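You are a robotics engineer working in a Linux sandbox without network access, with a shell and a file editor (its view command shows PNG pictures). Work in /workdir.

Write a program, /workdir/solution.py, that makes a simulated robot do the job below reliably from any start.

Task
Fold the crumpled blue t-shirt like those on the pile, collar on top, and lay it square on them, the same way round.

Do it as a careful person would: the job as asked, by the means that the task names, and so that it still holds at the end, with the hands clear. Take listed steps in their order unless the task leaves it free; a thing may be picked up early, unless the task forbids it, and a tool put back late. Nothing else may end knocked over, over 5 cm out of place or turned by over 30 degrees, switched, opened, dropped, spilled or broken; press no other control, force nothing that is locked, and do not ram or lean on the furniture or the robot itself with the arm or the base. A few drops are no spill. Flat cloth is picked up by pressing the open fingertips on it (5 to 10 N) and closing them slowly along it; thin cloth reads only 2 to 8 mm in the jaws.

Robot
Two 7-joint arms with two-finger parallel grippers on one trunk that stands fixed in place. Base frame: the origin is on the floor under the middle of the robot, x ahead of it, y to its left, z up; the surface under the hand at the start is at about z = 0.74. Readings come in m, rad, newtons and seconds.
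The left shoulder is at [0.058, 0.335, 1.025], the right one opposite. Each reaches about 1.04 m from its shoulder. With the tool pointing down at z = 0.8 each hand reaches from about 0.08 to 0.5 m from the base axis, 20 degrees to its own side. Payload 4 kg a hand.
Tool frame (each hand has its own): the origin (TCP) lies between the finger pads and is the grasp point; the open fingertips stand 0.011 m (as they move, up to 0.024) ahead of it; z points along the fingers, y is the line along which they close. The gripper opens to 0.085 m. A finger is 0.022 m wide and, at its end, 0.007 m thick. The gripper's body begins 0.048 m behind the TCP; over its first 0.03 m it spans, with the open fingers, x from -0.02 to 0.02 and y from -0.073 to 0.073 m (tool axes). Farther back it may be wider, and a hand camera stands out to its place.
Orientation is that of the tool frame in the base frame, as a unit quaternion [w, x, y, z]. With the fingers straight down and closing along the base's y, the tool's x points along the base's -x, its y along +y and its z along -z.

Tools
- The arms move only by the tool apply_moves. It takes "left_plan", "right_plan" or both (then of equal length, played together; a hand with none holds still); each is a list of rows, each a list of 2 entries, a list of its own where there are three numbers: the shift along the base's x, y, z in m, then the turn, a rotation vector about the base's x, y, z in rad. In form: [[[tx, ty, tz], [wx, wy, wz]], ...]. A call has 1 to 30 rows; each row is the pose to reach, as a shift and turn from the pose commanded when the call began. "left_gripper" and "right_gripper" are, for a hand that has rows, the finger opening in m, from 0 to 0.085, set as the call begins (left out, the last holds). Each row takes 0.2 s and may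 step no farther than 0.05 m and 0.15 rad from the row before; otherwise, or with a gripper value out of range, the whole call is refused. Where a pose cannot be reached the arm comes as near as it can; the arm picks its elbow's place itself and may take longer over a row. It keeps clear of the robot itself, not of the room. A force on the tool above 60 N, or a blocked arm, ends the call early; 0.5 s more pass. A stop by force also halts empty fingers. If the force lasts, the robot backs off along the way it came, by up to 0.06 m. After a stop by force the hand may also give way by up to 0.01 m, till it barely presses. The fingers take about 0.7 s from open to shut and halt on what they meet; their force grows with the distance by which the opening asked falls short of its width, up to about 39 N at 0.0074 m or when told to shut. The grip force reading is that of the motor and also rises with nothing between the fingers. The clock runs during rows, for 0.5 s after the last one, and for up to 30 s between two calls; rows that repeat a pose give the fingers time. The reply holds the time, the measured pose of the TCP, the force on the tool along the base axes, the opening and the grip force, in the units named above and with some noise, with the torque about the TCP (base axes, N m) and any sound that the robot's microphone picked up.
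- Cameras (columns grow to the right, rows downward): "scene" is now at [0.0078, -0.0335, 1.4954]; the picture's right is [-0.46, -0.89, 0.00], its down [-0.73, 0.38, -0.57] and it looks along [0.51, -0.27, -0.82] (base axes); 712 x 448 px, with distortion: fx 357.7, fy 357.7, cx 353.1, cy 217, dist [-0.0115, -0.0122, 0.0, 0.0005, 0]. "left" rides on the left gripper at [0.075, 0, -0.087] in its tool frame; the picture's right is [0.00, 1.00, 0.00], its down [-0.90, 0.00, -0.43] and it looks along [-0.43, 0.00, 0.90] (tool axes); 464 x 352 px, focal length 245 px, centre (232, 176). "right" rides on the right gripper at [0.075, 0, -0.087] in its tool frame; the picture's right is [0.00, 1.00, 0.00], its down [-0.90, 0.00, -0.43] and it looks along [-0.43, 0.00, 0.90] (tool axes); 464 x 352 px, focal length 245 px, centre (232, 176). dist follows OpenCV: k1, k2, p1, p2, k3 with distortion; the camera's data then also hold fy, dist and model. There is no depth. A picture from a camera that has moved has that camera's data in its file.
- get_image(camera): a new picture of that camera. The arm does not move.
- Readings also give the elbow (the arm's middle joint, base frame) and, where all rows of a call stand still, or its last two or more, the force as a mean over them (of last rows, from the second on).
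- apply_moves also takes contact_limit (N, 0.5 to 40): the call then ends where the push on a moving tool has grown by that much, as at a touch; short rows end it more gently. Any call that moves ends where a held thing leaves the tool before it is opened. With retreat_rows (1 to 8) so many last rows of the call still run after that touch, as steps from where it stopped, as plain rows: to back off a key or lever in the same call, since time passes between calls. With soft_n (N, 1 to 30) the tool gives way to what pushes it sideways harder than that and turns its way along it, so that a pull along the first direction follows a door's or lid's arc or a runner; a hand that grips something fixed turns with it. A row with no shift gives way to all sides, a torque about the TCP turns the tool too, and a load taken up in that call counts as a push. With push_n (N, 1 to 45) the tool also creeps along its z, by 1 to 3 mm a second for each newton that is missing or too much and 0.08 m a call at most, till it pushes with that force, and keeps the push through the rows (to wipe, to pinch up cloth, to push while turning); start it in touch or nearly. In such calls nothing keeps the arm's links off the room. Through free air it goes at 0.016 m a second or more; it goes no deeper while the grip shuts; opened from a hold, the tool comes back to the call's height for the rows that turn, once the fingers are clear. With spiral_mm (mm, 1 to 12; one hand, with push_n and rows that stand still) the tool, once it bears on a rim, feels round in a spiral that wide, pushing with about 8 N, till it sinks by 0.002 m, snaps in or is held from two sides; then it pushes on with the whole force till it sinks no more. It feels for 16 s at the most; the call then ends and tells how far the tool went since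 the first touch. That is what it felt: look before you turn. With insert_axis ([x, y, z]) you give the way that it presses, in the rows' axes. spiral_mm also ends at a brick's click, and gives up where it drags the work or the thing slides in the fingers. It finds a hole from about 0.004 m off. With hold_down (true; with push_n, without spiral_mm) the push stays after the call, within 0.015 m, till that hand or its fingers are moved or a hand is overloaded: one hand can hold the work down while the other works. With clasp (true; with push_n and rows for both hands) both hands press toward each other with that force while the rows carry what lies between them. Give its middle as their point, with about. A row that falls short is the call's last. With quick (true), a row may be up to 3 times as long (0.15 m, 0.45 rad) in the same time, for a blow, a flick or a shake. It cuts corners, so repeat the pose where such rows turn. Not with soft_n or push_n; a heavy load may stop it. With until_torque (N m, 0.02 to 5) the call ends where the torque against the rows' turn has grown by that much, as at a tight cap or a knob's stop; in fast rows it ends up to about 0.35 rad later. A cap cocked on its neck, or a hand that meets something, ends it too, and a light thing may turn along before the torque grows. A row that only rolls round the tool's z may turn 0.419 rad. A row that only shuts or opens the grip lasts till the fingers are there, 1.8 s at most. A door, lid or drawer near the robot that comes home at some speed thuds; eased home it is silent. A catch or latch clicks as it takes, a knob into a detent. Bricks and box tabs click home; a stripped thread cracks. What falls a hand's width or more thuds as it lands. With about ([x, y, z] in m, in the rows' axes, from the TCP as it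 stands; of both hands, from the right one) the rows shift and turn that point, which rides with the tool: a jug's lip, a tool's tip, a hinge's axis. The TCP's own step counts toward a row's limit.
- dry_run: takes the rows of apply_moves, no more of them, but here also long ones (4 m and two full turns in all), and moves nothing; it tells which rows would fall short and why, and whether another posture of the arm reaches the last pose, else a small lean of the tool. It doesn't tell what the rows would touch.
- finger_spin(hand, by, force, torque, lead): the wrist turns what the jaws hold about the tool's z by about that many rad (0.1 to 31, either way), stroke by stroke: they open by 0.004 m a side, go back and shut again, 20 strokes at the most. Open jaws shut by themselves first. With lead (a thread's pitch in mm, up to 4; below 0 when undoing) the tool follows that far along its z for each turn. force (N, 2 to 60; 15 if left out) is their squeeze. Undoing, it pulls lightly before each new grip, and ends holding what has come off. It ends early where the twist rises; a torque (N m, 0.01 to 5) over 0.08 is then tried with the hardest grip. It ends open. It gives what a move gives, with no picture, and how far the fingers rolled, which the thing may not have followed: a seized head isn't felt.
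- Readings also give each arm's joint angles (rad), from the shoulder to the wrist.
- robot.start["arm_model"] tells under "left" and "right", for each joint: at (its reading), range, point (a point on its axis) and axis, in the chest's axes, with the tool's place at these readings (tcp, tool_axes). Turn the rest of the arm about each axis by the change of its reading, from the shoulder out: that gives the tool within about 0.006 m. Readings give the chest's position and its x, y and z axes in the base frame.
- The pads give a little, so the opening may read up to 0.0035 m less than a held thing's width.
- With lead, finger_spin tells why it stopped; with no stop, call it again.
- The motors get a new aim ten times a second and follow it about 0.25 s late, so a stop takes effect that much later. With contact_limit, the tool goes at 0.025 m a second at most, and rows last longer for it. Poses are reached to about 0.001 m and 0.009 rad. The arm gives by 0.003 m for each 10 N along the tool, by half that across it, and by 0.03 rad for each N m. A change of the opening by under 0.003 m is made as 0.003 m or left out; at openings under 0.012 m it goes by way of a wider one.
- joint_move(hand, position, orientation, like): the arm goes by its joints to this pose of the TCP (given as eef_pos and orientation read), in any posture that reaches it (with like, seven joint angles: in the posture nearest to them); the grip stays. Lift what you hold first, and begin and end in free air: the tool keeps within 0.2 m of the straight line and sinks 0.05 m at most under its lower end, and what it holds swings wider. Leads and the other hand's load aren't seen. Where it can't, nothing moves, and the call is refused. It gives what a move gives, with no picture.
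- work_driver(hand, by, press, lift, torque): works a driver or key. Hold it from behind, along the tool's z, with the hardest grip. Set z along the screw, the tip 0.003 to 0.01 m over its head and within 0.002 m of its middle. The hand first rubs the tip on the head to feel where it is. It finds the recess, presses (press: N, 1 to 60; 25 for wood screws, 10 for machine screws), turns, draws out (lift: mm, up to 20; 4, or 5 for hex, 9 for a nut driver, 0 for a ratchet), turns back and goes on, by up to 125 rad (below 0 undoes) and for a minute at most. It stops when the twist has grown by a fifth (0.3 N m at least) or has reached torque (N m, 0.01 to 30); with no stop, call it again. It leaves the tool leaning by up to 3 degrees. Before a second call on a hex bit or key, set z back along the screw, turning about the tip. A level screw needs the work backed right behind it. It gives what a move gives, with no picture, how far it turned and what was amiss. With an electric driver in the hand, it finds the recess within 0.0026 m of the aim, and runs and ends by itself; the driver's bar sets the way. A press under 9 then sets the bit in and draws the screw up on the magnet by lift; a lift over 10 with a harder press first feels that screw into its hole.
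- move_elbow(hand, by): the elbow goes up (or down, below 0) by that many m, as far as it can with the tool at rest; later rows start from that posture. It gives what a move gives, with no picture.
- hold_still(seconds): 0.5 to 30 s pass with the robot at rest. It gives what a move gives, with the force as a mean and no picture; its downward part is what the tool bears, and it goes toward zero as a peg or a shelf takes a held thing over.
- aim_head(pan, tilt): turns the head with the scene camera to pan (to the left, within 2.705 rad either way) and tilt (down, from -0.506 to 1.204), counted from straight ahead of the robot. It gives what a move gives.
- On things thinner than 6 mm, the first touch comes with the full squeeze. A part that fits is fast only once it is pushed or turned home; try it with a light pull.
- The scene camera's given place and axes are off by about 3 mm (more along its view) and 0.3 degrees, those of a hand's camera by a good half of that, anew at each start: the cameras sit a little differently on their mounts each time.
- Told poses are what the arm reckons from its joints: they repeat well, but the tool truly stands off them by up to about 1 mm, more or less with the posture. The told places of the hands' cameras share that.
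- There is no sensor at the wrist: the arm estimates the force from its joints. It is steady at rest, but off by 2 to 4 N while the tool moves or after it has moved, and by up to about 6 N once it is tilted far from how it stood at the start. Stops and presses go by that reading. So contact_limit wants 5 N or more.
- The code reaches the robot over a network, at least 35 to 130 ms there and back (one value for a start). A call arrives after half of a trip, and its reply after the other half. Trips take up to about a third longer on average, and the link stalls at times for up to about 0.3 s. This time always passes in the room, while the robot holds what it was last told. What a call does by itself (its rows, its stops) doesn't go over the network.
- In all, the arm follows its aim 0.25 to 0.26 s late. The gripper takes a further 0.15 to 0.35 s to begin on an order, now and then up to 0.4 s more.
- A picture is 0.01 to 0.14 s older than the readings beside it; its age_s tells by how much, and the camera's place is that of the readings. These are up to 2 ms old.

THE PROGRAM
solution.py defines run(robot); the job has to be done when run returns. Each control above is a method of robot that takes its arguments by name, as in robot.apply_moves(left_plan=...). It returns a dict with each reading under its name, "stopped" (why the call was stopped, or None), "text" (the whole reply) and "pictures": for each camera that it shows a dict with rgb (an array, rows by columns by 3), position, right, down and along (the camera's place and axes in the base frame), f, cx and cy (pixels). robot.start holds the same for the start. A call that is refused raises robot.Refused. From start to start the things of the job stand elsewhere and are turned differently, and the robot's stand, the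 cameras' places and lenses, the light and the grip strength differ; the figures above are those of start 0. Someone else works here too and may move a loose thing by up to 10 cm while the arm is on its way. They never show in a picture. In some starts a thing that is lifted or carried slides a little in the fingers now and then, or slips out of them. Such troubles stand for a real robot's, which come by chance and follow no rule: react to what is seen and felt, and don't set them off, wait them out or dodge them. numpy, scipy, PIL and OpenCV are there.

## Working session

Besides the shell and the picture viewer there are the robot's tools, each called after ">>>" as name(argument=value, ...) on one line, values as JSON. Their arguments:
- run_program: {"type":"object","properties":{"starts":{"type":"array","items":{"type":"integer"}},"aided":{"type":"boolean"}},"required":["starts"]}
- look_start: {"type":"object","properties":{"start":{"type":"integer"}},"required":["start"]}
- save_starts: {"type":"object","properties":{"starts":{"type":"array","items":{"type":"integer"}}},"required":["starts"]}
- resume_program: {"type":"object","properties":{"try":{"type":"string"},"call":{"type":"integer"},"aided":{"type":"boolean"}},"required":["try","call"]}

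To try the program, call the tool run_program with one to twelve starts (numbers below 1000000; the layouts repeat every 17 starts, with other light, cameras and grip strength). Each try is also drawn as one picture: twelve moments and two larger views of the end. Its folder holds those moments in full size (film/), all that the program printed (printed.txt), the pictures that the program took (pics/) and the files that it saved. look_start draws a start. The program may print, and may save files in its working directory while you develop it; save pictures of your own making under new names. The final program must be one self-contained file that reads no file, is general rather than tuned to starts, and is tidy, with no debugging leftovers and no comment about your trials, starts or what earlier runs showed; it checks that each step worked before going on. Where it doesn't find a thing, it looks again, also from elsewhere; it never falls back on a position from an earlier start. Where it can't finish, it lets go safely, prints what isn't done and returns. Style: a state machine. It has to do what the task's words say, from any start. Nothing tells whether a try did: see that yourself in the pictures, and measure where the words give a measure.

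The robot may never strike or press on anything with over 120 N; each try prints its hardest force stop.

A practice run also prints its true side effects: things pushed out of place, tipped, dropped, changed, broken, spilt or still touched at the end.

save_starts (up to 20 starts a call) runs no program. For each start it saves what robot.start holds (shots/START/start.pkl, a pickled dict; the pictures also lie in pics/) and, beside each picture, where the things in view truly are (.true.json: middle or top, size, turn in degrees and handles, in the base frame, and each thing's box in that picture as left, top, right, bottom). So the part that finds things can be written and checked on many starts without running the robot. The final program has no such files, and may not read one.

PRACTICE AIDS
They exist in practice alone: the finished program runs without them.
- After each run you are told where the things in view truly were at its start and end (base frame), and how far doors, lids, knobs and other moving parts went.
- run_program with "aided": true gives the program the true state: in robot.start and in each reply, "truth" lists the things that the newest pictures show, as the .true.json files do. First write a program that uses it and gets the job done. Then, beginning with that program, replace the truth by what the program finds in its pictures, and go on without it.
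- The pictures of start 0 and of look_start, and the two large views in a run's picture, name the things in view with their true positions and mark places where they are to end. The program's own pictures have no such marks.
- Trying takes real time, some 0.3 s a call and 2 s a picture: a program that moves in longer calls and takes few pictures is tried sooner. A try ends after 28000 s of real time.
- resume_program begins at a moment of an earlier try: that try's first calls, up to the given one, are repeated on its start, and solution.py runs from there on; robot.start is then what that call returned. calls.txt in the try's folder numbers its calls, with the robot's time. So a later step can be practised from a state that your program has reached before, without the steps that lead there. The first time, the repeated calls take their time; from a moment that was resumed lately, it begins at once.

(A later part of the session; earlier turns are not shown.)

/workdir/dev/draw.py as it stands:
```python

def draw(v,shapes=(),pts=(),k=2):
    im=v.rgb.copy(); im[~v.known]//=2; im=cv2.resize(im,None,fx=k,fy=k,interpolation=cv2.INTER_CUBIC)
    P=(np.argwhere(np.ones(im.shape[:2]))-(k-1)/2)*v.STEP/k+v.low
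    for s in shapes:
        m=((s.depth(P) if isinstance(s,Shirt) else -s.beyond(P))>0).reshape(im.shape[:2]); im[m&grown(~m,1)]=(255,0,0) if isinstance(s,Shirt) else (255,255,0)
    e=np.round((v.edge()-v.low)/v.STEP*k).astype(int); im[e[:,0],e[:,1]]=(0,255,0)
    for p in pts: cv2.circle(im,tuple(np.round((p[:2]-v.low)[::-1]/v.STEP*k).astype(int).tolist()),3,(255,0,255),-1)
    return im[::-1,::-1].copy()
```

```bash
cd /workdir && wc -l src/*.py && cat src/7_stack.py && cat dev/hooks.py
```

```text
   75 src/1_head.py
  243 src/2_see.py
  282 src/3_move.py
  148 src/4_bench.py
  261 src/5_unfold.py
   81 src/6_fold.py
  152 src/7_stack.py
 1242 total
    # ------------------------------------------------------------ states: stacking

    def pile_shift(self):
        """How far the pile has to come to the left for both hands to reach past it, clear of the wall."""
        pile = self.bench.pile
        ends = pile.out([[V['overshoot'], ahead * (pile.size[1] / 2 - 0.025)] for ahead in (-1, 1)])
        x, y = ends[0] - self.arms.shoulder["left"][:2]
        shift = max(-y - np.sqrt((REACH - 0.02) ** 2 - x ** 2), self.bench.right + V['wall'] - ends[:, 1].min())
        return shift if shift > 0.02 else 0.0

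    def fetch_pile(self):
        self.slide_pile(self.bench.pile.origin + [0, self.pile_shift()])
        return self.take_crease

    def slide_pile(self, goal):
        """Push the pile sideways by its lowest shirt, with the open fingers."""
        arms, bench = self.arms, self.bench
        for _ in range(4):
            pile = bench.pile
            way = goal - pile.origin
            if abs(way[1]) < 0.018:
                return
            outward = np.sign(way[1]) * pile.right
            angle = pile.angle if way[1] > 0 else bench.home.angle
            lean = rad(24 if way[1] > 0 else 12)
            stroke = [arms.at("right", middle + (pile.size[0] / 2 + gap) * outward, 0.002 + OPEN_TIP_AHEAD - TIP_AHEAD,
                              turn + np.pi / 2, turn - np.pi / 2, lean)
                      for middle, gap, turn in ((pile.origin, 0.042, pile.angle), (pile.origin, 0.015, pile.angle),
                                                (goal, 0.015, angle), (goal, 0.04, angle))]
            stroke = [arms.standing("right", pose, WIDE) for pose in stroke]
            arms.move({"right": [shifted(stroke[1], [0, 0.09], 0.17), shifted(stroke[0], up=0.09)]}, BRISK, WIDE)
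            arms.move({"right": stroke[:3]}, 0.1)
            snap('scene')  #dbg
            arms.move({"right": [stroke[3], shifted(stroke[3], up=0.1), shifted(stroke[3], [0, 0.05], 0.15)]}, opening=WIDE)
            arms.park()
            bench.move_pile(Frame(bench.badge.origin + way, bench.badge.angle))
            bench.follow_pile(bench.picture())
        raise Setback("the pile does not slide")

    def over_pile(self, way, span, yaws):
        """Both hands' paths with the held crease along the pile, by how far right of its middle and how high over it."""
        arms, pile, paths = self.arms, self.bench.pile, {hand: [] for hand in HANDS}
        near = V['bite'][0] + V['ahead'] - pile.size[1] / 2
        for aside, height in way:
            for hand, ahead in zip(HANDS, (near, near + span)):
                place = arms.within_reach(hand, pile.out([aside, ahead]))
                if hand == "left":
                    bearing, lean = pile.angle - rad(V['veer']), rad(np.interp(aside, [-0.1, 0.15], [V['roll'], V['lean']]))
                else:
                    bearing = arms.outward(hand, place) - rad(np.interp(aside, [0, 0.2], [0, 30]))
                    lean = rad(np.interp(aside, [0, 0.2], [0, 30]))
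                paths[hand].append(arms.at(hand, place, self.bench.pile_height + height, yaws[hand], bearing, lean))
        return paths

    def stack(self):
        """Hang the shirt from its crease, lay its lower side on the pile and the rest back over it.

        The upper side, which hangs from the same crease, ends up beneath too.
        """
        arms, pile = self.arms, self.bench.pile
        (first, span), poses = self.held_line(), dict(arms.pose)
        span, turn = span + V['stretch'], pile.angle - self.fold.angle
        yaws = {hand: pose[YAW] + turn for hand, pose in poses.items()}
        ready = self.over_pile(V['trials'][0][:1], span, yaws)
        last = (ready["left"][0] + ready["right"][0]) / 2
        paths = {hand: [shifted(pose, up=0.04)] for hand, pose in poses.items()}
        for share, height in (0, 0.3), (0, 0.45), *((share, last[HEIGHT]) for share in (0.2, 0.4, 0.6, 0.8)):
            line = Frame((1 - share) * (first.origin - [0.12, 0]) + share * last[:2], first.angle + share * turn)
            for hand, (end,) in ready.items():
                paths[hand].append(arms.at(hand, line.out([-SIDE[hand] * span / 2, 0]), height,
                                           poses[hand][YAW] + share * turn, share * end[BEARING], share * end[LEAN]))
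        arms.move({hand: paths[hand][:3] for hand in HANDS}, 0.3)
        snap('scene')  #dbg
        arms.move({hand: paths[hand][3:] + ready[hand] for hand in HANDS}, steady=True)
        for i, way in enumerate(V['trials']):
            if i: arms.move(self.over_pile([(-0.03, 0.2), (0.0, 0.42), way[0]], span, yaws), 0.3, steady=True)  #dbg
            snap('scene')  #dbg
            k = int(np.argmax([w[0] for w in way]))
            arms.move(self.over_pile(way[1:k + 1], span, yaws))
            snap('scene')  #dbg
            arms.move(self.over_pile(way[k + 1:], span, yaws))
            snap('scene', *HANDS); log('TRIAL', i, pile)  #dbg
        self.let_go(HANDS, -V['stroke'] * pile.right, V['release'])
        arms.park()
        self.lays += 1
        return self.check_stack

    def check_stack(self):
        arms, bench, pile = self.arms, self.bench, self.bench.pile
        view = bench.flat(*bench.from_above("right", pile), bench.pile_height + PACKET_HEIGHT)
        arms.park()
        show('stacked', view, [pile]); snap('scene')  #dbg
        badge = nearest_print(view, bench.badge)
        if badge is None:
            stop()  #dbg
            raise Setback("the shirt does not lie face up on the pile")
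        log('SQUARE', pile.into(badge.origin), pile.into(bench.badge.origin), np.degrees(badge.angle - pile.angle))  #dbg
        bench.badge, bench.pile_height = badge, bench.pile_height + PACKET_HEIGHT
        return self.return_pile

    def return_pile(self):
        self.slide_pile(self.bench.home.origin)
        return None

    def recover(self):
        """After a setback, go on with the cloth that a hand still holds, or else from the table."""
        arms = self.arms
        if not arms.holding:
            self.clear_hands(HANDS)
            return self.pick_up if self.bench.pile else self.survey
        self.holder, self.regrasps = max(arms.holding, key=lambda hand: arms.joints(hand)[0][5, 2]), 0
        self.clear_hands([OTHER[self.holder]])
        return self.raise_shirt

    def clear_hands(self, hands):
        arms = self.arms
        arms.grip(hands, 0.06)
        low = [hand for hand in hands if arms.tips(hand)[2] < 0.15]
        if low:
            arms.rise(low, 0.1)
        arms.park(hands)

    def give_up(self):
        """Put down what is held, over the table's free part, clear the hands and put the pile back."""
        arms = self.arms
        with suppress(Setback, arms.robot.Refused):
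            if arms.holding:
                self.recover()
                arms.move({self.holder: [self.beside(self.holder, 0, height) for height in (0.5, 0.12)]})
        with suppress(Setback, arms.robot.Refused):
            self.clear_hands(HANDS)
            if self.bench.pile:
                self.return_pile()


def run(robot):
    job = Job(robot)
    state = job.survey
    state = resume(job, state)  #dbg
    for _ in range(80):
        checkpoint(job, state)  #dbg
        try:
            state = state()
        except LookAgain as reason:
            print(f"{state.__name__}: {reason}")
            job.clear_hands(HANDS)
        except (Setback, robot.Refused) as reason:
            print(f"{state.__name__}: {reason}")
            log('SETBACK', reason); snap('scene'); setback()  #dbg
            state = job.return_pile if state == job.return_pile else job.recover
        if state is None:
            return

# ================= development hooks
import pickle, time, json, os, glob
def way(rev=(0.245,0.25), land=-0.11, mid=0.0, top=0.43):
    a=[(land-0.02,top),(land,0.36),(land+0.7*(0.36-rev[1])+0.02,rev[1]+0.01),rev]
    return a+[(min(rev[0],0.18),0.235),(0.09,0.22+mid),(-0.02,0.135+mid),(-0.085,0.065+mid/2),(-0.125,0.024)]
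E,D,B=(0.185,0.29),(0.245,0.25),(0.295,0.2)
V = dict(first=None, off=(0, 0), anyface=0, waist=0.332, inset=0.022, ridge=70, allowance=0.008, bite=(0.02,0.032), opening=0.045, overshoot=0.295, wall=0.07, ahead=0.0, roll=35, lean=45, veer=85, stretch=0.003, trials=[way()], stroke=0.04, release=0.035)
G = dict(n=0, k=0, setbacks=0, t0=time.time(), mock=False)
PILES = np.array([(.577,-.415),(.459,-.383),(.448,-.233),(.731,-.449),(.616,-.595),(.494,-.84),(.495,-.314),(.606,-.66),(.55,-.70),(.514,-.774),(.637,-.656),(.571,-.662),(.569,-.401),(.663,-.61),(.598,-.564),(.627,-.384),(.475,-.558)])
def fmt(a):
    if isinstance(a, Frame): return f"<{a.origin.round(3)} {np.degrees(a.angle):.1f} {np.round(getattr(a,'folds',getattr(a,'size',[])),3)}>"
    if isinstance(a, (str, Exception, dict)) or a is None: return str(a)
    return str(np.round(np.asarray(a, float), 4).tolist())
def log(*a):
    with open('log.txt', 'a') as f: f.write(' '.join(map(fmt, a)) + '\n')
def show(name, v, shapes=(), pts=()):
    if not G['mock']: cv2.imwrite(f"v{G['n']:03d}_{name}.png", draw(v, shapes, pts, 1)[..., ::-1])
def snap(*cams):
    if not G['mock']:
        for c in cams: G['job'].arms.picture(c)
def stop():
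    raise SystemExit
def setback():
    G['setbacks'] += 1
    if G['setbacks'] > V.get('setbacks', 2): stop()
def _call(self, control, **kw):
    t = time.time(); raw = getattr(self.robot, control)(**kw); r = self.now = {**self.now, **raw}; (control != 'get_image' and 'left_joint angles' not in raw) and log('NO JOINTS', control); G['n'] += 1
    what = kw.get('camera') or ','.join(f"{k[0]}{len(v)}" for k, v in kw.items() if k.endswith('plan'))
    if control == 'get_image':
        tr = [x for x in (r.get('truth') or []) if 'work' in x['name']]
        log(f" #{G['n']} pic {what}", {k: tr[0][k] for k in ('centre', 'size', 'top_z', 'corners', 'own_corners', 'neck') if k in tr[0]} if tr and what == 'scene' else '', str([(x['centre'], x['yaw']) for x in r.get('truth') or [] if 'folded' in x['name']]) if G.get('state') in ('fetch_pile', 'check_stack', 'return_pile') else '')
    else:
        log(f" #{G['n']} {control} {what} real {time.time()-t:.0f} t={r['time_s']}", *[f"| {self.tips(h).round(3)} F{r[h+'_force']} w{r[h+'_width']} e{r[h+'_elbow'][1]:.2f}" for h in HANDS], r.get('stopped') or '')
    return r
Arms.call = _call
def checkpoint(job, state):
    log('=====', state.__name__, 'call', G['n'], 'wall', time.time() - G['t0'])
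    G['state'] = state.__name__
    if G['mock']: return
    enc = lambda o: ('FRAME', type(o).__name__, o.__dict__) if isinstance(o, Frame) else o
    pickle.dump(dict(state=state.__name__, n=G['n'], V=V, start={k: job.arms.start[k] for k in ('arm_model', 'chest axes', 'chest position')},
                     parts=[{k: enc(v) for k, v in o.__dict__.items() if k not in ('arms', 'bench', 'robot', 'start', 'now')} for o in (job, job.bench, job.arms)]),
                open(f"s{G['n']:03d}_{state.__name__}.pkl", 'wb'))
    if time.time() - G['t0'] > V.get('limit', 3000) or state.__name__ == V.get('until'): raise SystemExit
def resume(job, state):
    G['job'] = job; saved = G.get('saved')
    if saved:
        for o, d in zip((job, job.bench, job.arms), saved['parts']):
            for k, v in d.items():
                if isinstance(v, tuple) and v[0] == 'FRAME': f = object.__new__(globals()[v[1]]); f.__dict__.update(v[2]); v = f
                setattr(o, k, v)
        state = getattr(job, V.get('state', saved['state'])); G['n'] = saved['n']
    log('VARIANT', V)
    return state
_run = run
def run(robot):
    if not G['mock']:
        for f in sorted(glob.glob('/workdir/queue/*.json')):
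            try: os.rename(f, f + '.taken')
            except OSError: continue
            V.update(json.load(open(f + '.taken'))); break
        else:
            if QUEUE: V.update(QUEUE[int(abs(robot.start['left_eef_pos'][0]) * 1e4) % len(QUEUE)])
        if robot.start['time_s'] > 1:
            G['saved'] = pickle.load(open(V['from'], 'rb'))
            for k, v in G['saved']['start'].items(): robot.start[k] = v
    try: _run(robot)
    except SystemExit: pass
    except Exception:
        import traceback; log(traceback.format_exc()); print(traceback.format_exc()[-150:])
    log('END wall', time.time() - G['t0'])
```

```bash
cd /workdir && cat src/6*.py && cat dev/build.py dev/mock17.sh
```

```text
    # ------------------------------------------------------------ states: folding

    def take_waist(self):
        """Pinch both sides where the shirt is to fold in half."""
        view = self.bench.look()
        view.leave_out(Frame([view.edge()[:, 0].min() + 0.44, 0], 0))
        shirt, edge, spots = find_shirt(view, rad(np.arange(-32, 33, 8))), view.edge(), {}
        corners = {hand: find_corner(view, shirt.out(HEM * [-SIDE[hand], 1]), -SIDE[hand] * shirt.right - shirt.ahead)
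                   for hand in HANDS}
        show('hem', view, [shirt], [c for c in corners.values() if c is not None]); log('HEM', shirt, shirt.agreement(view.edge()), *corners.values())  #dbg
        if any(corner is None or not self.on_table(corner) for corner in corners.values()):
            raise Setback("the hem does not lie on the table")
        if abs(np.linalg.norm(corners["left"] - corners["right"]) - 2 * HEM[0]) > 0.06:
            raise Setback("the hem does not lie open")
        for hand, corner in corners.items():
            side = edge[np.abs(np.linalg.norm(edge - corner, axis=1) - V['waist']) < 0.006]
            side = side[np.abs((side - corner) @ shirt.right) < 0.06]
            if not len(side):
                raise Setback("a side does not lie open")
            spots[hand] = side.mean(0) + SIDE[hand] * V['inset'] * shirt.right
        self.pinch({hand: (spot, shirt.angle - SIDE[hand] * rad(V['ridge'])) for hand, spot in spots.items()}, view, opening=0.045)
        return self.fold_in_half

    def held_line(self):
        """The frame midway between the hands that has the right hand to its right, and their distance."""
        left, right = (self.arms.tips(hand)[:2] for hand in HANDS)
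        return Frame((left + right) / 2, heading(left - right) - np.pi / 2), np.linalg.norm(left - right)

    def fold_in_half(self):
        """Lift the shirt by its waist and lay it across the table, hem half beneath and collar toward the pile."""
        arms, bench = self.arms, self.bench
        (first, span), poses = self.held_line(), dict(arms.pose)
        span, half = max(span + 0.005, 2 * (HEM[0] - V['inset']) - 0.02), LENGTH - V['waist']
        beside_pile = bench.pile.corners()[:, 1].max() + self.pile_shift() + half + 0.02
        self.fold = fold = Frame([min(0.585, bench.near + 0.32), max(0.155, beside_pile)], -np.pi / 2)

        def both(way):
            paths = {hand: [] for hand in HANDS}
            for place, angle, height in way:
                for hand in HANDS:
                    spot, yaw = Frame(place, angle).out([-SIDE[hand] * span / 2, 0]), poses[hand][YAW] + angle - first.angle
                    lean = rad(np.interp(height, [0.2, 0.4], [45, 0])) * (hand == "right" and angle == fold.angle)
                    bearing = min(arms.outward(hand, spot), yaw + np.pi / 2) if lean else None
                    paths[hand].append(arms.standing(hand, arms.at(hand, spot, height, yaw, bearing, lean), RELEASE))
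            return paths

        top = half + bench.pile_height + 0.02
        lifted = {hand: [shifted(pose, up=0.04)] for hand, pose in poses.items()}
        turn = both([(first.origin - [0.03, 0], first.angle, 0.3)]
                    + [(first.origin + share * (fold.out([0, half + 0.03]) - first.origin),
                        first.angle + share * (fold.angle - first.angle), top) for share in np.linspace(0.1, 1, 5)])
        arms.move({hand: lifted[hand] + turn[hand] for hand in HANDS}, 0.3, steady=True)
        snap('scene')  #dbg
        way = [(half + 0.02, half - 0.045)] + [(0.012 + rest - draped(rest, 0.06)[0], 0.004 + draped(rest, 0.06)[1])
                                               for rest in np.linspace(half - 0.1, 0, 5)]
        arms.move(both([(fold.out([0, ahead]), fold.angle, height) for ahead, height in way]))
        self.let_go(HANDS, -0.03 * fold.ahead)
        arms.park()
        return self.fetch_pile

    def take_crease(self):
        """Pinch all layers at both ends of the line where the far side is to fold."""
        view = self.bench.look(0.006)
        badge = nearest_print(view, Frame(self.fold.out([0, BADGE - V['waist']]), self.fold.angle))
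        show('half', view, [])  #dbg
        if badge is None:
            raise Setback("the halved shirt does not lie face up")
        u, v = badge.into(view.edge()).T
        along_fold = (np.abs(u) < 0.17) & (np.abs(v + BADGE - V['waist']) < 0.05)
        if along_fold.sum() < 50:
            raise Setback("the shirt is not folded at its waist")
        slope, offset = np.polyfit(u[along_fold], v[along_fold], 1)
        self.fold = fold = Frame(badge.out([0, offset]), badge.angle + np.arctan(slope))
        crease = -(self.bench.pile.size[0] + V['allowance']) / 2
        shoulder = np.interp(-crease, *HALF_OUTLINE[5:3:-1].T) - BADGE - offset
        spots = {"left": fold.out([crease, V['bite'][0]]),
                 "right": fold.out([crease, min(shoulder, BADGE + offset) - V['bite'][1]])}
        show('half', view, [Shirt(badge.out([0, -BADGE]), badge.angle)], list(spots.values())); log('HALF', badge, fold, 'waist', BADGE + offset)  #dbg
        self.pinch({hand: (spot, fold.angle, False) for hand, spot in spots.items()}, view, 0.004, V['opening'])
        return self.stack

"""build.py dev '[{variant}, ...]' | final"""
import glob, sys, json, os, shutil
src = ''.join(open(f).read() for f in sorted(glob.glob('/workdir/src/*.py')))
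if sys.argv[1] == 'final':
    src = ''.join(l for l in src.splitlines(True) if not l.rstrip().endswith('#dbg'))
else:
    h=open('/workdir/dev/hooks.py').read(); exec(h[h.index('def way'):h.index('V = dict')])
    q = eval(sys.argv[2]) if len(sys.argv) > 2 else []
    shutil.rmtree('/workdir/queue', ignore_errors=True); os.makedirs('/workdir/queue')
    for i, v in enumerate(q): json.dump(v, open(f'/workdir/queue/{i:02d}.json', 'w'))
    src += open('/workdir/dev/draw.py').read() + open('/workdir/dev/hooks.py').read() + f'QUEUE = {q!r}\n'
compile(src, 'solution.py', 'exec'); open('/workdir/solution.py', 'w').write(src); print(len(src.splitlines()), 'lines')
cd /workdir; python dev/build.py dev >/dev/null; (python dev/mock.py "$1" $(seq 0 8) > /tmp/a.txt 2>&1 & M=2 python dev/mock.py "$1" $(seq 9 16) > /tmp/b.txt 2>&1; wait); cat /tmp/a.txt /tmp/b.txt | cut -c1-200
```

```bash
cd /workdir && cat src/1_head.py src/3_move.py
```

```text
"""Fold the crumpled t-shirt like those on the pile and lay it square on them."""
from contextlib import suppress

import cv2
import numpy as np
from scipy.interpolate import interp1d
from scipy.ndimage import binary_fill_holes, label, map_coordinates
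from scipy.optimize import least_squares
from scipy.spatial.transform import Rotation, Slerp

HANDS = ("left", "right")
SIDE = {"left": 1, "right": -1}
OTHER = {"left": "right", "right": "left"}
TABLE, TABLE_SIZE = 0.74, (0.70, 1.20)
rad = np.radians

# The flat shirt: (sideways from its middle line, up from its hem), in m.
HEM = np.array([0.235, 0.0])
ARMPIT = np.array([0.237, 0.405])
CUFF = np.array([0.290, 0.385])
TIP = np.array([0.367, 0.515])
SHOULDER = np.array([0.200, 0.625])
COLLAR = np.array([0.078, 0.686])
HALF_OUTLINE = np.array([HEM, ARMPIT, CUFF, TIP, SHOULDER, [0.095, 0.668], COLLAR, [0.03, 0.670]])
OUTLINE = np.vstack([HALF_OUTLINE, HALF_OUTLINE[::-1] * [-1, 1]])
LENGTH, COLLAR_RISE, BADGE = COLLAR[1], 0.02, 0.46
PACKET_HEIGHT = 0.018


def unit(v):
    return np.asarray(v, float) / max(np.linalg.norm(v), 1e-9)


def heading(v):
    return np.arctan2(v[1], v[0])


def direction(angle):
    return np.array([np.cos(angle), np.sin(angle)])


def wrap(angle, period=2 * np.pi):
    return (angle + period / 2) % period - period / 2


class Frame:
    """A place and a heading in a plane. Its own coordinates are (to the right, ahead)."""

    def __init__(self, origin, angle):
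        self.origin, self.angle = np.array(origin, float), angle
        self.ahead = direction(angle)
        self.right = direction(angle - np.pi / 2)

    def out(self, points):
        return self.origin + np.asarray(points) @ np.array([self.right, self.ahead])

    def into(self, points):
        return (np.asarray(points) - self.origin) @ np.array([self.right, self.ahead]).T


class Box(Frame):
    """A rectangle about its middle; size is (width, length)."""

    def __init__(self, origin, angle, size):
        super().__init__(origin, angle)
        self.size = np.array(size, float)

    def corners(self, margin=0.0):
        return self.out(np.array([[-1, -1], [1, -1], [1, 1], [-1, 1]]) * (self.size / 2 + margin))

    def beyond(self, points):
        """How far points lie outside the rectangle (below zero inside)."""
        return (np.abs(self.into(points)) - self.size / 2).max(axis=-1)


# ---------------------------------------------------------------- moving

TIP_AHEAD, OPEN_TIP_AHEAD = 0.022, 0.011        # fingertips ahead of the TCP
HAND_LENGTH, FOREARM, UPPER_ARM = 0.332, 0.314, 0.421
REACH = 1.02                            # from the shoulder, measured level
WRIST_TURN = rad(160)
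UPRIGHT = Rotation.from_euler("x", np.pi)
LEANS = rad(np.arange(-45, 160, 0.5))
PARKED = [0, -0.15, 0, 1.35, 0, 1.0, 0]
GENTLE, BRISK = 0.2, 0.4                # m/s
SWING_ROWS = 7
WIDE, RELEASE, EMPTY = 0.085, 0.04, 0.0004      # finger openings

# A pose is an array: the fingertips' place and their height over the table, the heading of the
# hand's camera side were it upright, the heading toward which the fingers lean, and that lean.
HEIGHT, YAW, BEARING, LEAN = 2, 3, 4, 5


class Setback(Exception):
    """A step went wrong."""


def swivel(joints):
    """How far the elbow has swung out of the upright plane through shoulder and wrist."""
    arm = joints[5] - joints[1]
    if np.linalg.norm(arm[:2]) < 0.2:
        return 0.0
    return np.arccos(np.clip(unit(np.cross(arm, joints[3] - joints[1])) @ unit(np.cross(arm, [0, 0, 1])), -1, 1))


def averaged(rows, span):
    """The running mean of the rows after the first, carried on until it has come to rest on the last."""
    return rows[np.clip(np.arange(1, len(rows) + span - 1)[:, None] - np.arange(span), 0, len(rows) - 1)].mean(1)


def shifted(pose, by=(0, 0), up=0.0):
    return pose + np.r_[by, up, 0, 0, 0]


def turned(pose, angle):
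    return pose + np.r_[0, 0, 0, angle, 0, 0]


def tool_places(poses, turns):
    return poses[:, :3] + [0, 0, TABLE] - turns.apply([0, 0, TIP_AHEAD])


class Arms:
    """Moves the hands by their fingertips and watches that they keep what they hold."""

    def __init__(self, robot):
        self.robot, self.start, self.now = robot, robot.start, robot.start
        self.shoulder = {hand: self.joints(hand)[0][1] for hand in HANDS}
        self.pose = {}
        self.holding = set()
        self.wall = -np.inf

    def call(self, control, **arguments):
        self.now = {**self.now, **getattr(self.robot, control)(**arguments)}
        return self.now

    def picture(self, camera):
        return self.call("get_image", camera=camera)["pictures"][camera]

    def rotation(self, hand):
        return Rotation.from_quat(np.roll(self.now[hand + "_orientation"], -1))

    def on_hand(self, hand, points):
        return self.now[hand + "_eef_pos"] + self.rotation(hand).apply(points)

    def tips(self, hand):
        return self.on_hand(hand, [0, 0, TIP_AHEAD]) - [0, 0, TABLE]

    def joints(self, hand, angles=None):
        """The places and axes of an arm's joints, and the place and rotation of its tool."""
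        model = self.start["arm_model"][hand]
        angles = self.now[hand + "_joint angles"] if angles is None else angles
        turn, shift = Rotation.from_matrix(np.transpose(self.start["chest axes"])), self.start["chest position"]
        places, axes = [], []
        for point, axis, change in zip(model["point"], model["axis"], np.subtract(angles, model["at"])):
            places.append(turn.apply(point) + shift)
            axes.append(turn.apply(unit(axis)))
            turn = turn * Rotation.from_rotvec(unit(axis) * change)
            shift = places[-1] - turn.apply(point)
        tool = Rotation.from_matrix(np.transpose(model["tool_axes"]))
        return np.array(places), np.array(axes), turn.apply(model["tcp"]) + shift, turn * tool

    def silhouette(self, camera):
        """The pixels that the arms may hide."""
        mask = np.zeros(camera["rgb"].shape[:2], np.uint8)
        for hand in HANDS:
            joints = self.joints(hand)[0]
            palm, *lens = self.on_hand(hand, [[0, 0, -0.085], [0.075, -0.03, -0.11], [0.075, 0.03, -0.11]])
            limbs = [(joints[1], joints[3], 0.065), (joints[3], joints[5], 0.06)]
            if np.linalg.norm(camera["position"] - palm) > 0.1:
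                limbs += [(joints[5], palm, 0.052), (*lens, 0.035)]
            for side in (-1, 1):
                gap = self.now[hand + "_width"] / 2
                root, knuckle, pad, tip = self.on_hand(hand, np.array(
                    [[0, 0.025, -0.07], [0, gap + 0.015, -0.04], [0, gap + 0.01, -0.03], [0, gap + 0.007, 0.019 - gap / 4]])
                    * [1, side, 1])
                limbs += [(root, knuckle, 0.024), (pad, tip, 0.014)]
            for a, b, radius in limbs:
                for centre in np.linspace(a, b, 12):
                    draw_ball(mask, camera, centre, radius)
        return mask > 0

    def farthest(self, hand, y, reach):
        """How far ahead a hand can still work near the table at this y."""
        return self.shoulder[hand][0] + np.sqrt(max(reach ** 2 - (y - self.shoulder[hand][1]) ** 2, 0))

    def within_reach(self, hand, place):
        out = place - self.shoulder[hand][:2]
        return self.shoulder[hand][:2] + min(np.linalg.norm(out), REACH) * unit(out)

    def outward(self, hand, place):
        return heading(place[:2] - self.shoulder[hand][:2])

    def at(self, hand, place, height, yaw=None, bearing=None, lean=0.0):
        outward = self.outward(hand, place)
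        bearing = outward if bearing is None else bearing
        yaw = np.clip(bearing if yaw is None else yaw, outward - WRIST_TURN, outward + WRIST_TURN)
        return np.r_[place, height, yaw, bearing, lean]

    def lean(self, hand, pose):
        """The lean nearest to the one asked at which the arm is neither overstretched nor cramped."""
        tips = pose[:3] + [0, 0, TABLE] - self.shoulder[hand]
        fingers = np.c_[np.outer(np.sin(LEANS), direction(pose[BEARING])), -np.cos(LEANS)]
        wrist = tips - HAND_LENGTH * fingers
        reach = np.linalg.norm(wrist, axis=1)
        out = wrist / reach[:, None]
        up = [0, 0, 1] - out * out[:, 2:]
        up /= np.linalg.norm(up, axis=1, keepdims=True) + 1e-9
        bend = np.arccos(np.clip((reach ** 2 + FOREARM ** 2 - UPPER_ARM ** 2) / (2 * reach * FOREARM), -1, 1))
        forearm = out * np.cos(bend)[:, None] - up * np.sin(bend)[:, None]
        straightness = (forearm * fingers).sum(1)
        longest = max(np.interp(pose[HEIGHT], [0.1, 0.35], [0.70, 0.65]), reach.min() + 0.012)
        shortest = np.clip(np.linalg.norm(tips + [0, 0, HAND_LENGTH]), 0.29, 0.38)
        strain = (np.maximum(reach - longest, 0) + np.maximum(shortest - reach, 0)
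                  + 0.3 * np.maximum(np.cos(1.85) - straightness, 0) + np.maximum(straightness - np.cos(0.35), 0))
        return LEANS[np.argmin(100 * strain + np.abs(LEANS - pose[LEAN]))]

    def attitude(self, hand, pose):
        return Rotation.from_euler("ZYZ", [pose[BEARING], -self.lean(hand, pose), pose[YAW] - pose[BEARING]]) * UPRIGHT

    def standing(self, hand, pose, opening):
        """The pose raised so that its height is that of the fingertips' lowest corner."""
        slope = np.abs(self.attitude(hand, pose).as_matrix()[2])
        return shifted(pose, up=0.011 * slope[0] + (opening / 2 + 0.007) * slope[1])

    def astride(self, hand, height, place, ridge, either_way=True):
        """A pose with the fingertips level on either side of a line, as near to that heading as the reach allows."""
        outward = self.outward(hand, place)
        off = wrap(ridge - outward / 2, np.pi) - outward / 2 if either_way else ridge - outward
        pose = self.at(hand, place, height, yaw=outward + off)
        if abs(self.lean(hand, pose)) > rad(1):
            for share in np.linspace(1, 0, 21):
                pose = self.at(hand, place, height, bearing=outward + share * off)
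                wrist = place - self.attitude(hand, pose).apply([0, 0, HAND_LENGTH])[:2] - self.shoulder[hand][:2]
                if abs(self.lean(hand, pose)) < rad(30) and np.linalg.norm(wrist) < 0.705:
                    break
        return pose

    def park(self, hands=HANDS):
        """Fold the arms back, out of the scene camera's way; a hand under the other arm comes out sideways first."""
        for hand in sorted(hands, key=lambda hand: self.tips(hand)[0]):
            (x, y, height), other = self.tips(hand), self.tips(OTHER[hand])
            out = [x, y] - self.shoulder[hand][:2]
            if other[0] > x + 0.2 and SIDE[hand] * (y - other[1]) < 0.15 and height < 0.3:
                place = np.array([min(x, 0.55), SIDE[hand] * max(SIDE[hand] * y + 0.25, 0.0)])
                self.move({hand: [self.at(hand, place, height + 0.06, self.pose[hand][YAW], lean=rad(30))]}, BRISK)
            elif np.linalg.norm(out) > 0.68:
                place, height = self.shoulder[hand][:2] + 0.58 * unit(out), max(self.tips(hand)[2], 0.36)
                self.move({hand: [self.at(hand, place, height, self.pose[hand][YAW], lean=rad(30))]}, BRISK)
            place, turn = self.joints(hand, PARKED)[2:]
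            if np.abs(np.subtract(self.now[hand + "_joint angles"], PARKED)).max() > 0.3:
                self.call("joint_move", hand=hand, position=place.tolist(),
                          orientation=np.roll(turn.as_quat(), 1).tolist(), like=PARKED)
            self.pose[hand] = np.r_[self.tips(hand), 0, 0, np.arccos(-turn.as_matrix()[2, 2])]

    def move(self, paths, speed=GENTLE, opening=None, steady=False):
        """Take the hands together through their lists of poses; the opening is for those that are empty.

        A steady move is averaged over one swing of the hanging shirt, so that it starts none;
        other fast moves ease in and out.
        """
        legs = max(map(len, paths.values()))
        times = np.linspace(0, legs, 10 * legs + 1)
        effort, tracks = np.full(10 * legs, 1e-6), {}
        for hand, path in paths.items():
            stops = [np.r_[self.tips(hand), self.pose[hand][YAW:]]] + path + path[-1:] * (legs - len(path))
            poses = interp1d(range(legs + 1), stops, axis=0)(times)
            turns = Rotation.concatenate([self.rotation(hand)] + [self.attitude(hand, pose) for pose in poses[1:]])
            places = tool_places(poses, turns)
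            effort = np.maximum.reduce([effort, np.linalg.norm(np.diff(places, axis=0), axis=1),
                                        0.3 * (turns[1:] * turns[:-1].inv()).magnitude()])
            tracks[hand], self.pose[hand] = (places, turns), path[-1]
        progress = np.r_[0, np.cumsum(effort)]
        count, span = int(np.ceil(progress[-1] / (0.2 * speed))), SWING_ROWS if steady else 1
        if steady:
            count = min(count, 31 - span)
        rows = np.linspace(0, progress[-1], count + 1)
        quick = rows[1] > 0.2 * GENTLE
        if quick and not steady:
            rows = np.r_[0, averaged(rows, 3)].clip(0, progress[-1])
        self.play({hand: (averaged(interp1d(progress, places, axis=0)(rows), span),
                          Slerp(progress, turns)(averaged(rows, span).clip(0, progress[-1])))
                   for hand, (places, turns) in tracks.items()}, quick, opening, steady)
        if self.miss(paths) > 0.005:
            log('   miss', self.miss(paths))  #dbg
            self.call("hold_still", seconds=0.5)
        if self.miss(paths) > 0.04:
            raise Setback("a hand fell short of its aim")

    def rise(self, hands, by):
        """Move the hands straight up or down as they stand."""
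        steps = np.linspace(0, [0, 0, by], int(abs(by) / 0.04) + 2)[1:]
        self.play({hand: (self.now[hand + "_eef_pos"] + steps, Rotation.concatenate([self.rotation(hand)] * len(steps)))
                   for hand in hands}, quick=False, opening=None, unbroken=True)

    def miss(self, hands):
        return max(np.linalg.norm(self.tips(hand) - self.pose[hand][:3]) for hand in hands)

    def play(self, tracks, quick, opening, unbroken):
        """Run the rows, pausing wherever an elbow would swing out to raise it again."""
        done, count = 0, len(next(iter(tracks.values()))[0])
        while done < count:
            end = min(count, done + 30)
            for hand, (places, turns) in tracks.items():
                if self.tidy_rows(hand, places[done:end], turns[done:end]) < end - done:
                    self.raise_elbow(hand)
                    if not unbroken:
                        end = min(end, done + max(3, self.tidy_rows(hand, places[done:end], turns[done:end])))
            part, done = slice(done, end), end
            plans = {"quick": True} if quick else {}
            for hand, (places, turns) in tracks.items():
                shift, turn = places[part] - self.now[hand + "_eef_pos"], turns[part] * self.rotation(hand).inv()
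                plans[hand + "_plan"] = np.stack([shift, turn.as_rotvec()], 1).tolist()
                if opening is not None and hand not in self.holding:
                    plans[hand + "_gripper"] = opening
            stopped = self.call("apply_moves", **plans)["stopped"]
            if self.lost() or stopped:
                raise Setback(stopped or "the cloth slipped out of the fingers")

    def tidy_rows(self, hand, places, turns):
        """For how many rows the elbow stays up and off the wall if the joints move as little as they can."""
        angles = np.array(self.now[hand + "_joint angles"])
        for row, (place, turn) in enumerate(zip(places, turns)):
            for _ in range(3):
                joints, axes, tool, attitude_now = self.joints(hand, angles)
                effect = np.r_[np.cross(axes, tool - joints).T, 0.3 * axes.T]
                error = np.r_[place - tool, 0.3 * (turn * attitude_now.inv()).as_rotvec()]
                angles = angles + effect.T @ np.linalg.solve(effect @ effect.T + 4e-4 * np.eye(6), error)
            if swivel(joints) > rad(12 if joints[3, 1] < self.wall + 0.12 else 35) or abs(angles[2]) > 1.2:
                return row
        return len(places)

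    def raise_elbow(self, hand):
        """Raise the elbow, unless the upper arm is so upright that this would wind up the shoulder."""
        if swivel(self.joints(hand)[0]) > rad(8) and abs(self.now[hand + "_joint angles"][1]) > 0.35:
            log('   swivel', hand, np.degrees(swivel(self.joints(hand)[0])))  #dbg
            with suppress(self.robot.Refused):
                self.call("move_elbow", hand=hand, by=0.15)
            log('   swivel', hand, np.degrees(swivel(self.joints(hand)[0])), self.now[hand + "_joint angles"])  #dbg

    def grip(self, hands, opening, rows=1, **options):
        for hand in hands:
            options.update({hand + "_plan": np.zeros((rows, 2, 3)).tolist(), hand + "_gripper": opening})
        if self.call("apply_moves", **options)["stopped"]:
            self.call("apply_moves", **options)
        self.holding = self.holding - set(hands) if opening else self.holding | set(hands)

    def lost(self):
        """The hands that should hold cloth but have shut on nothing."""
        empty = {hand for hand in self.holding if self.now[hand + "_width"] < EMPTY}
        self.holding -= empty
        return empty

    def push(self, hand):
        return -self.rotation(hand).apply([0, 0, 1]) @ self.now[hand + "_force"]
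```

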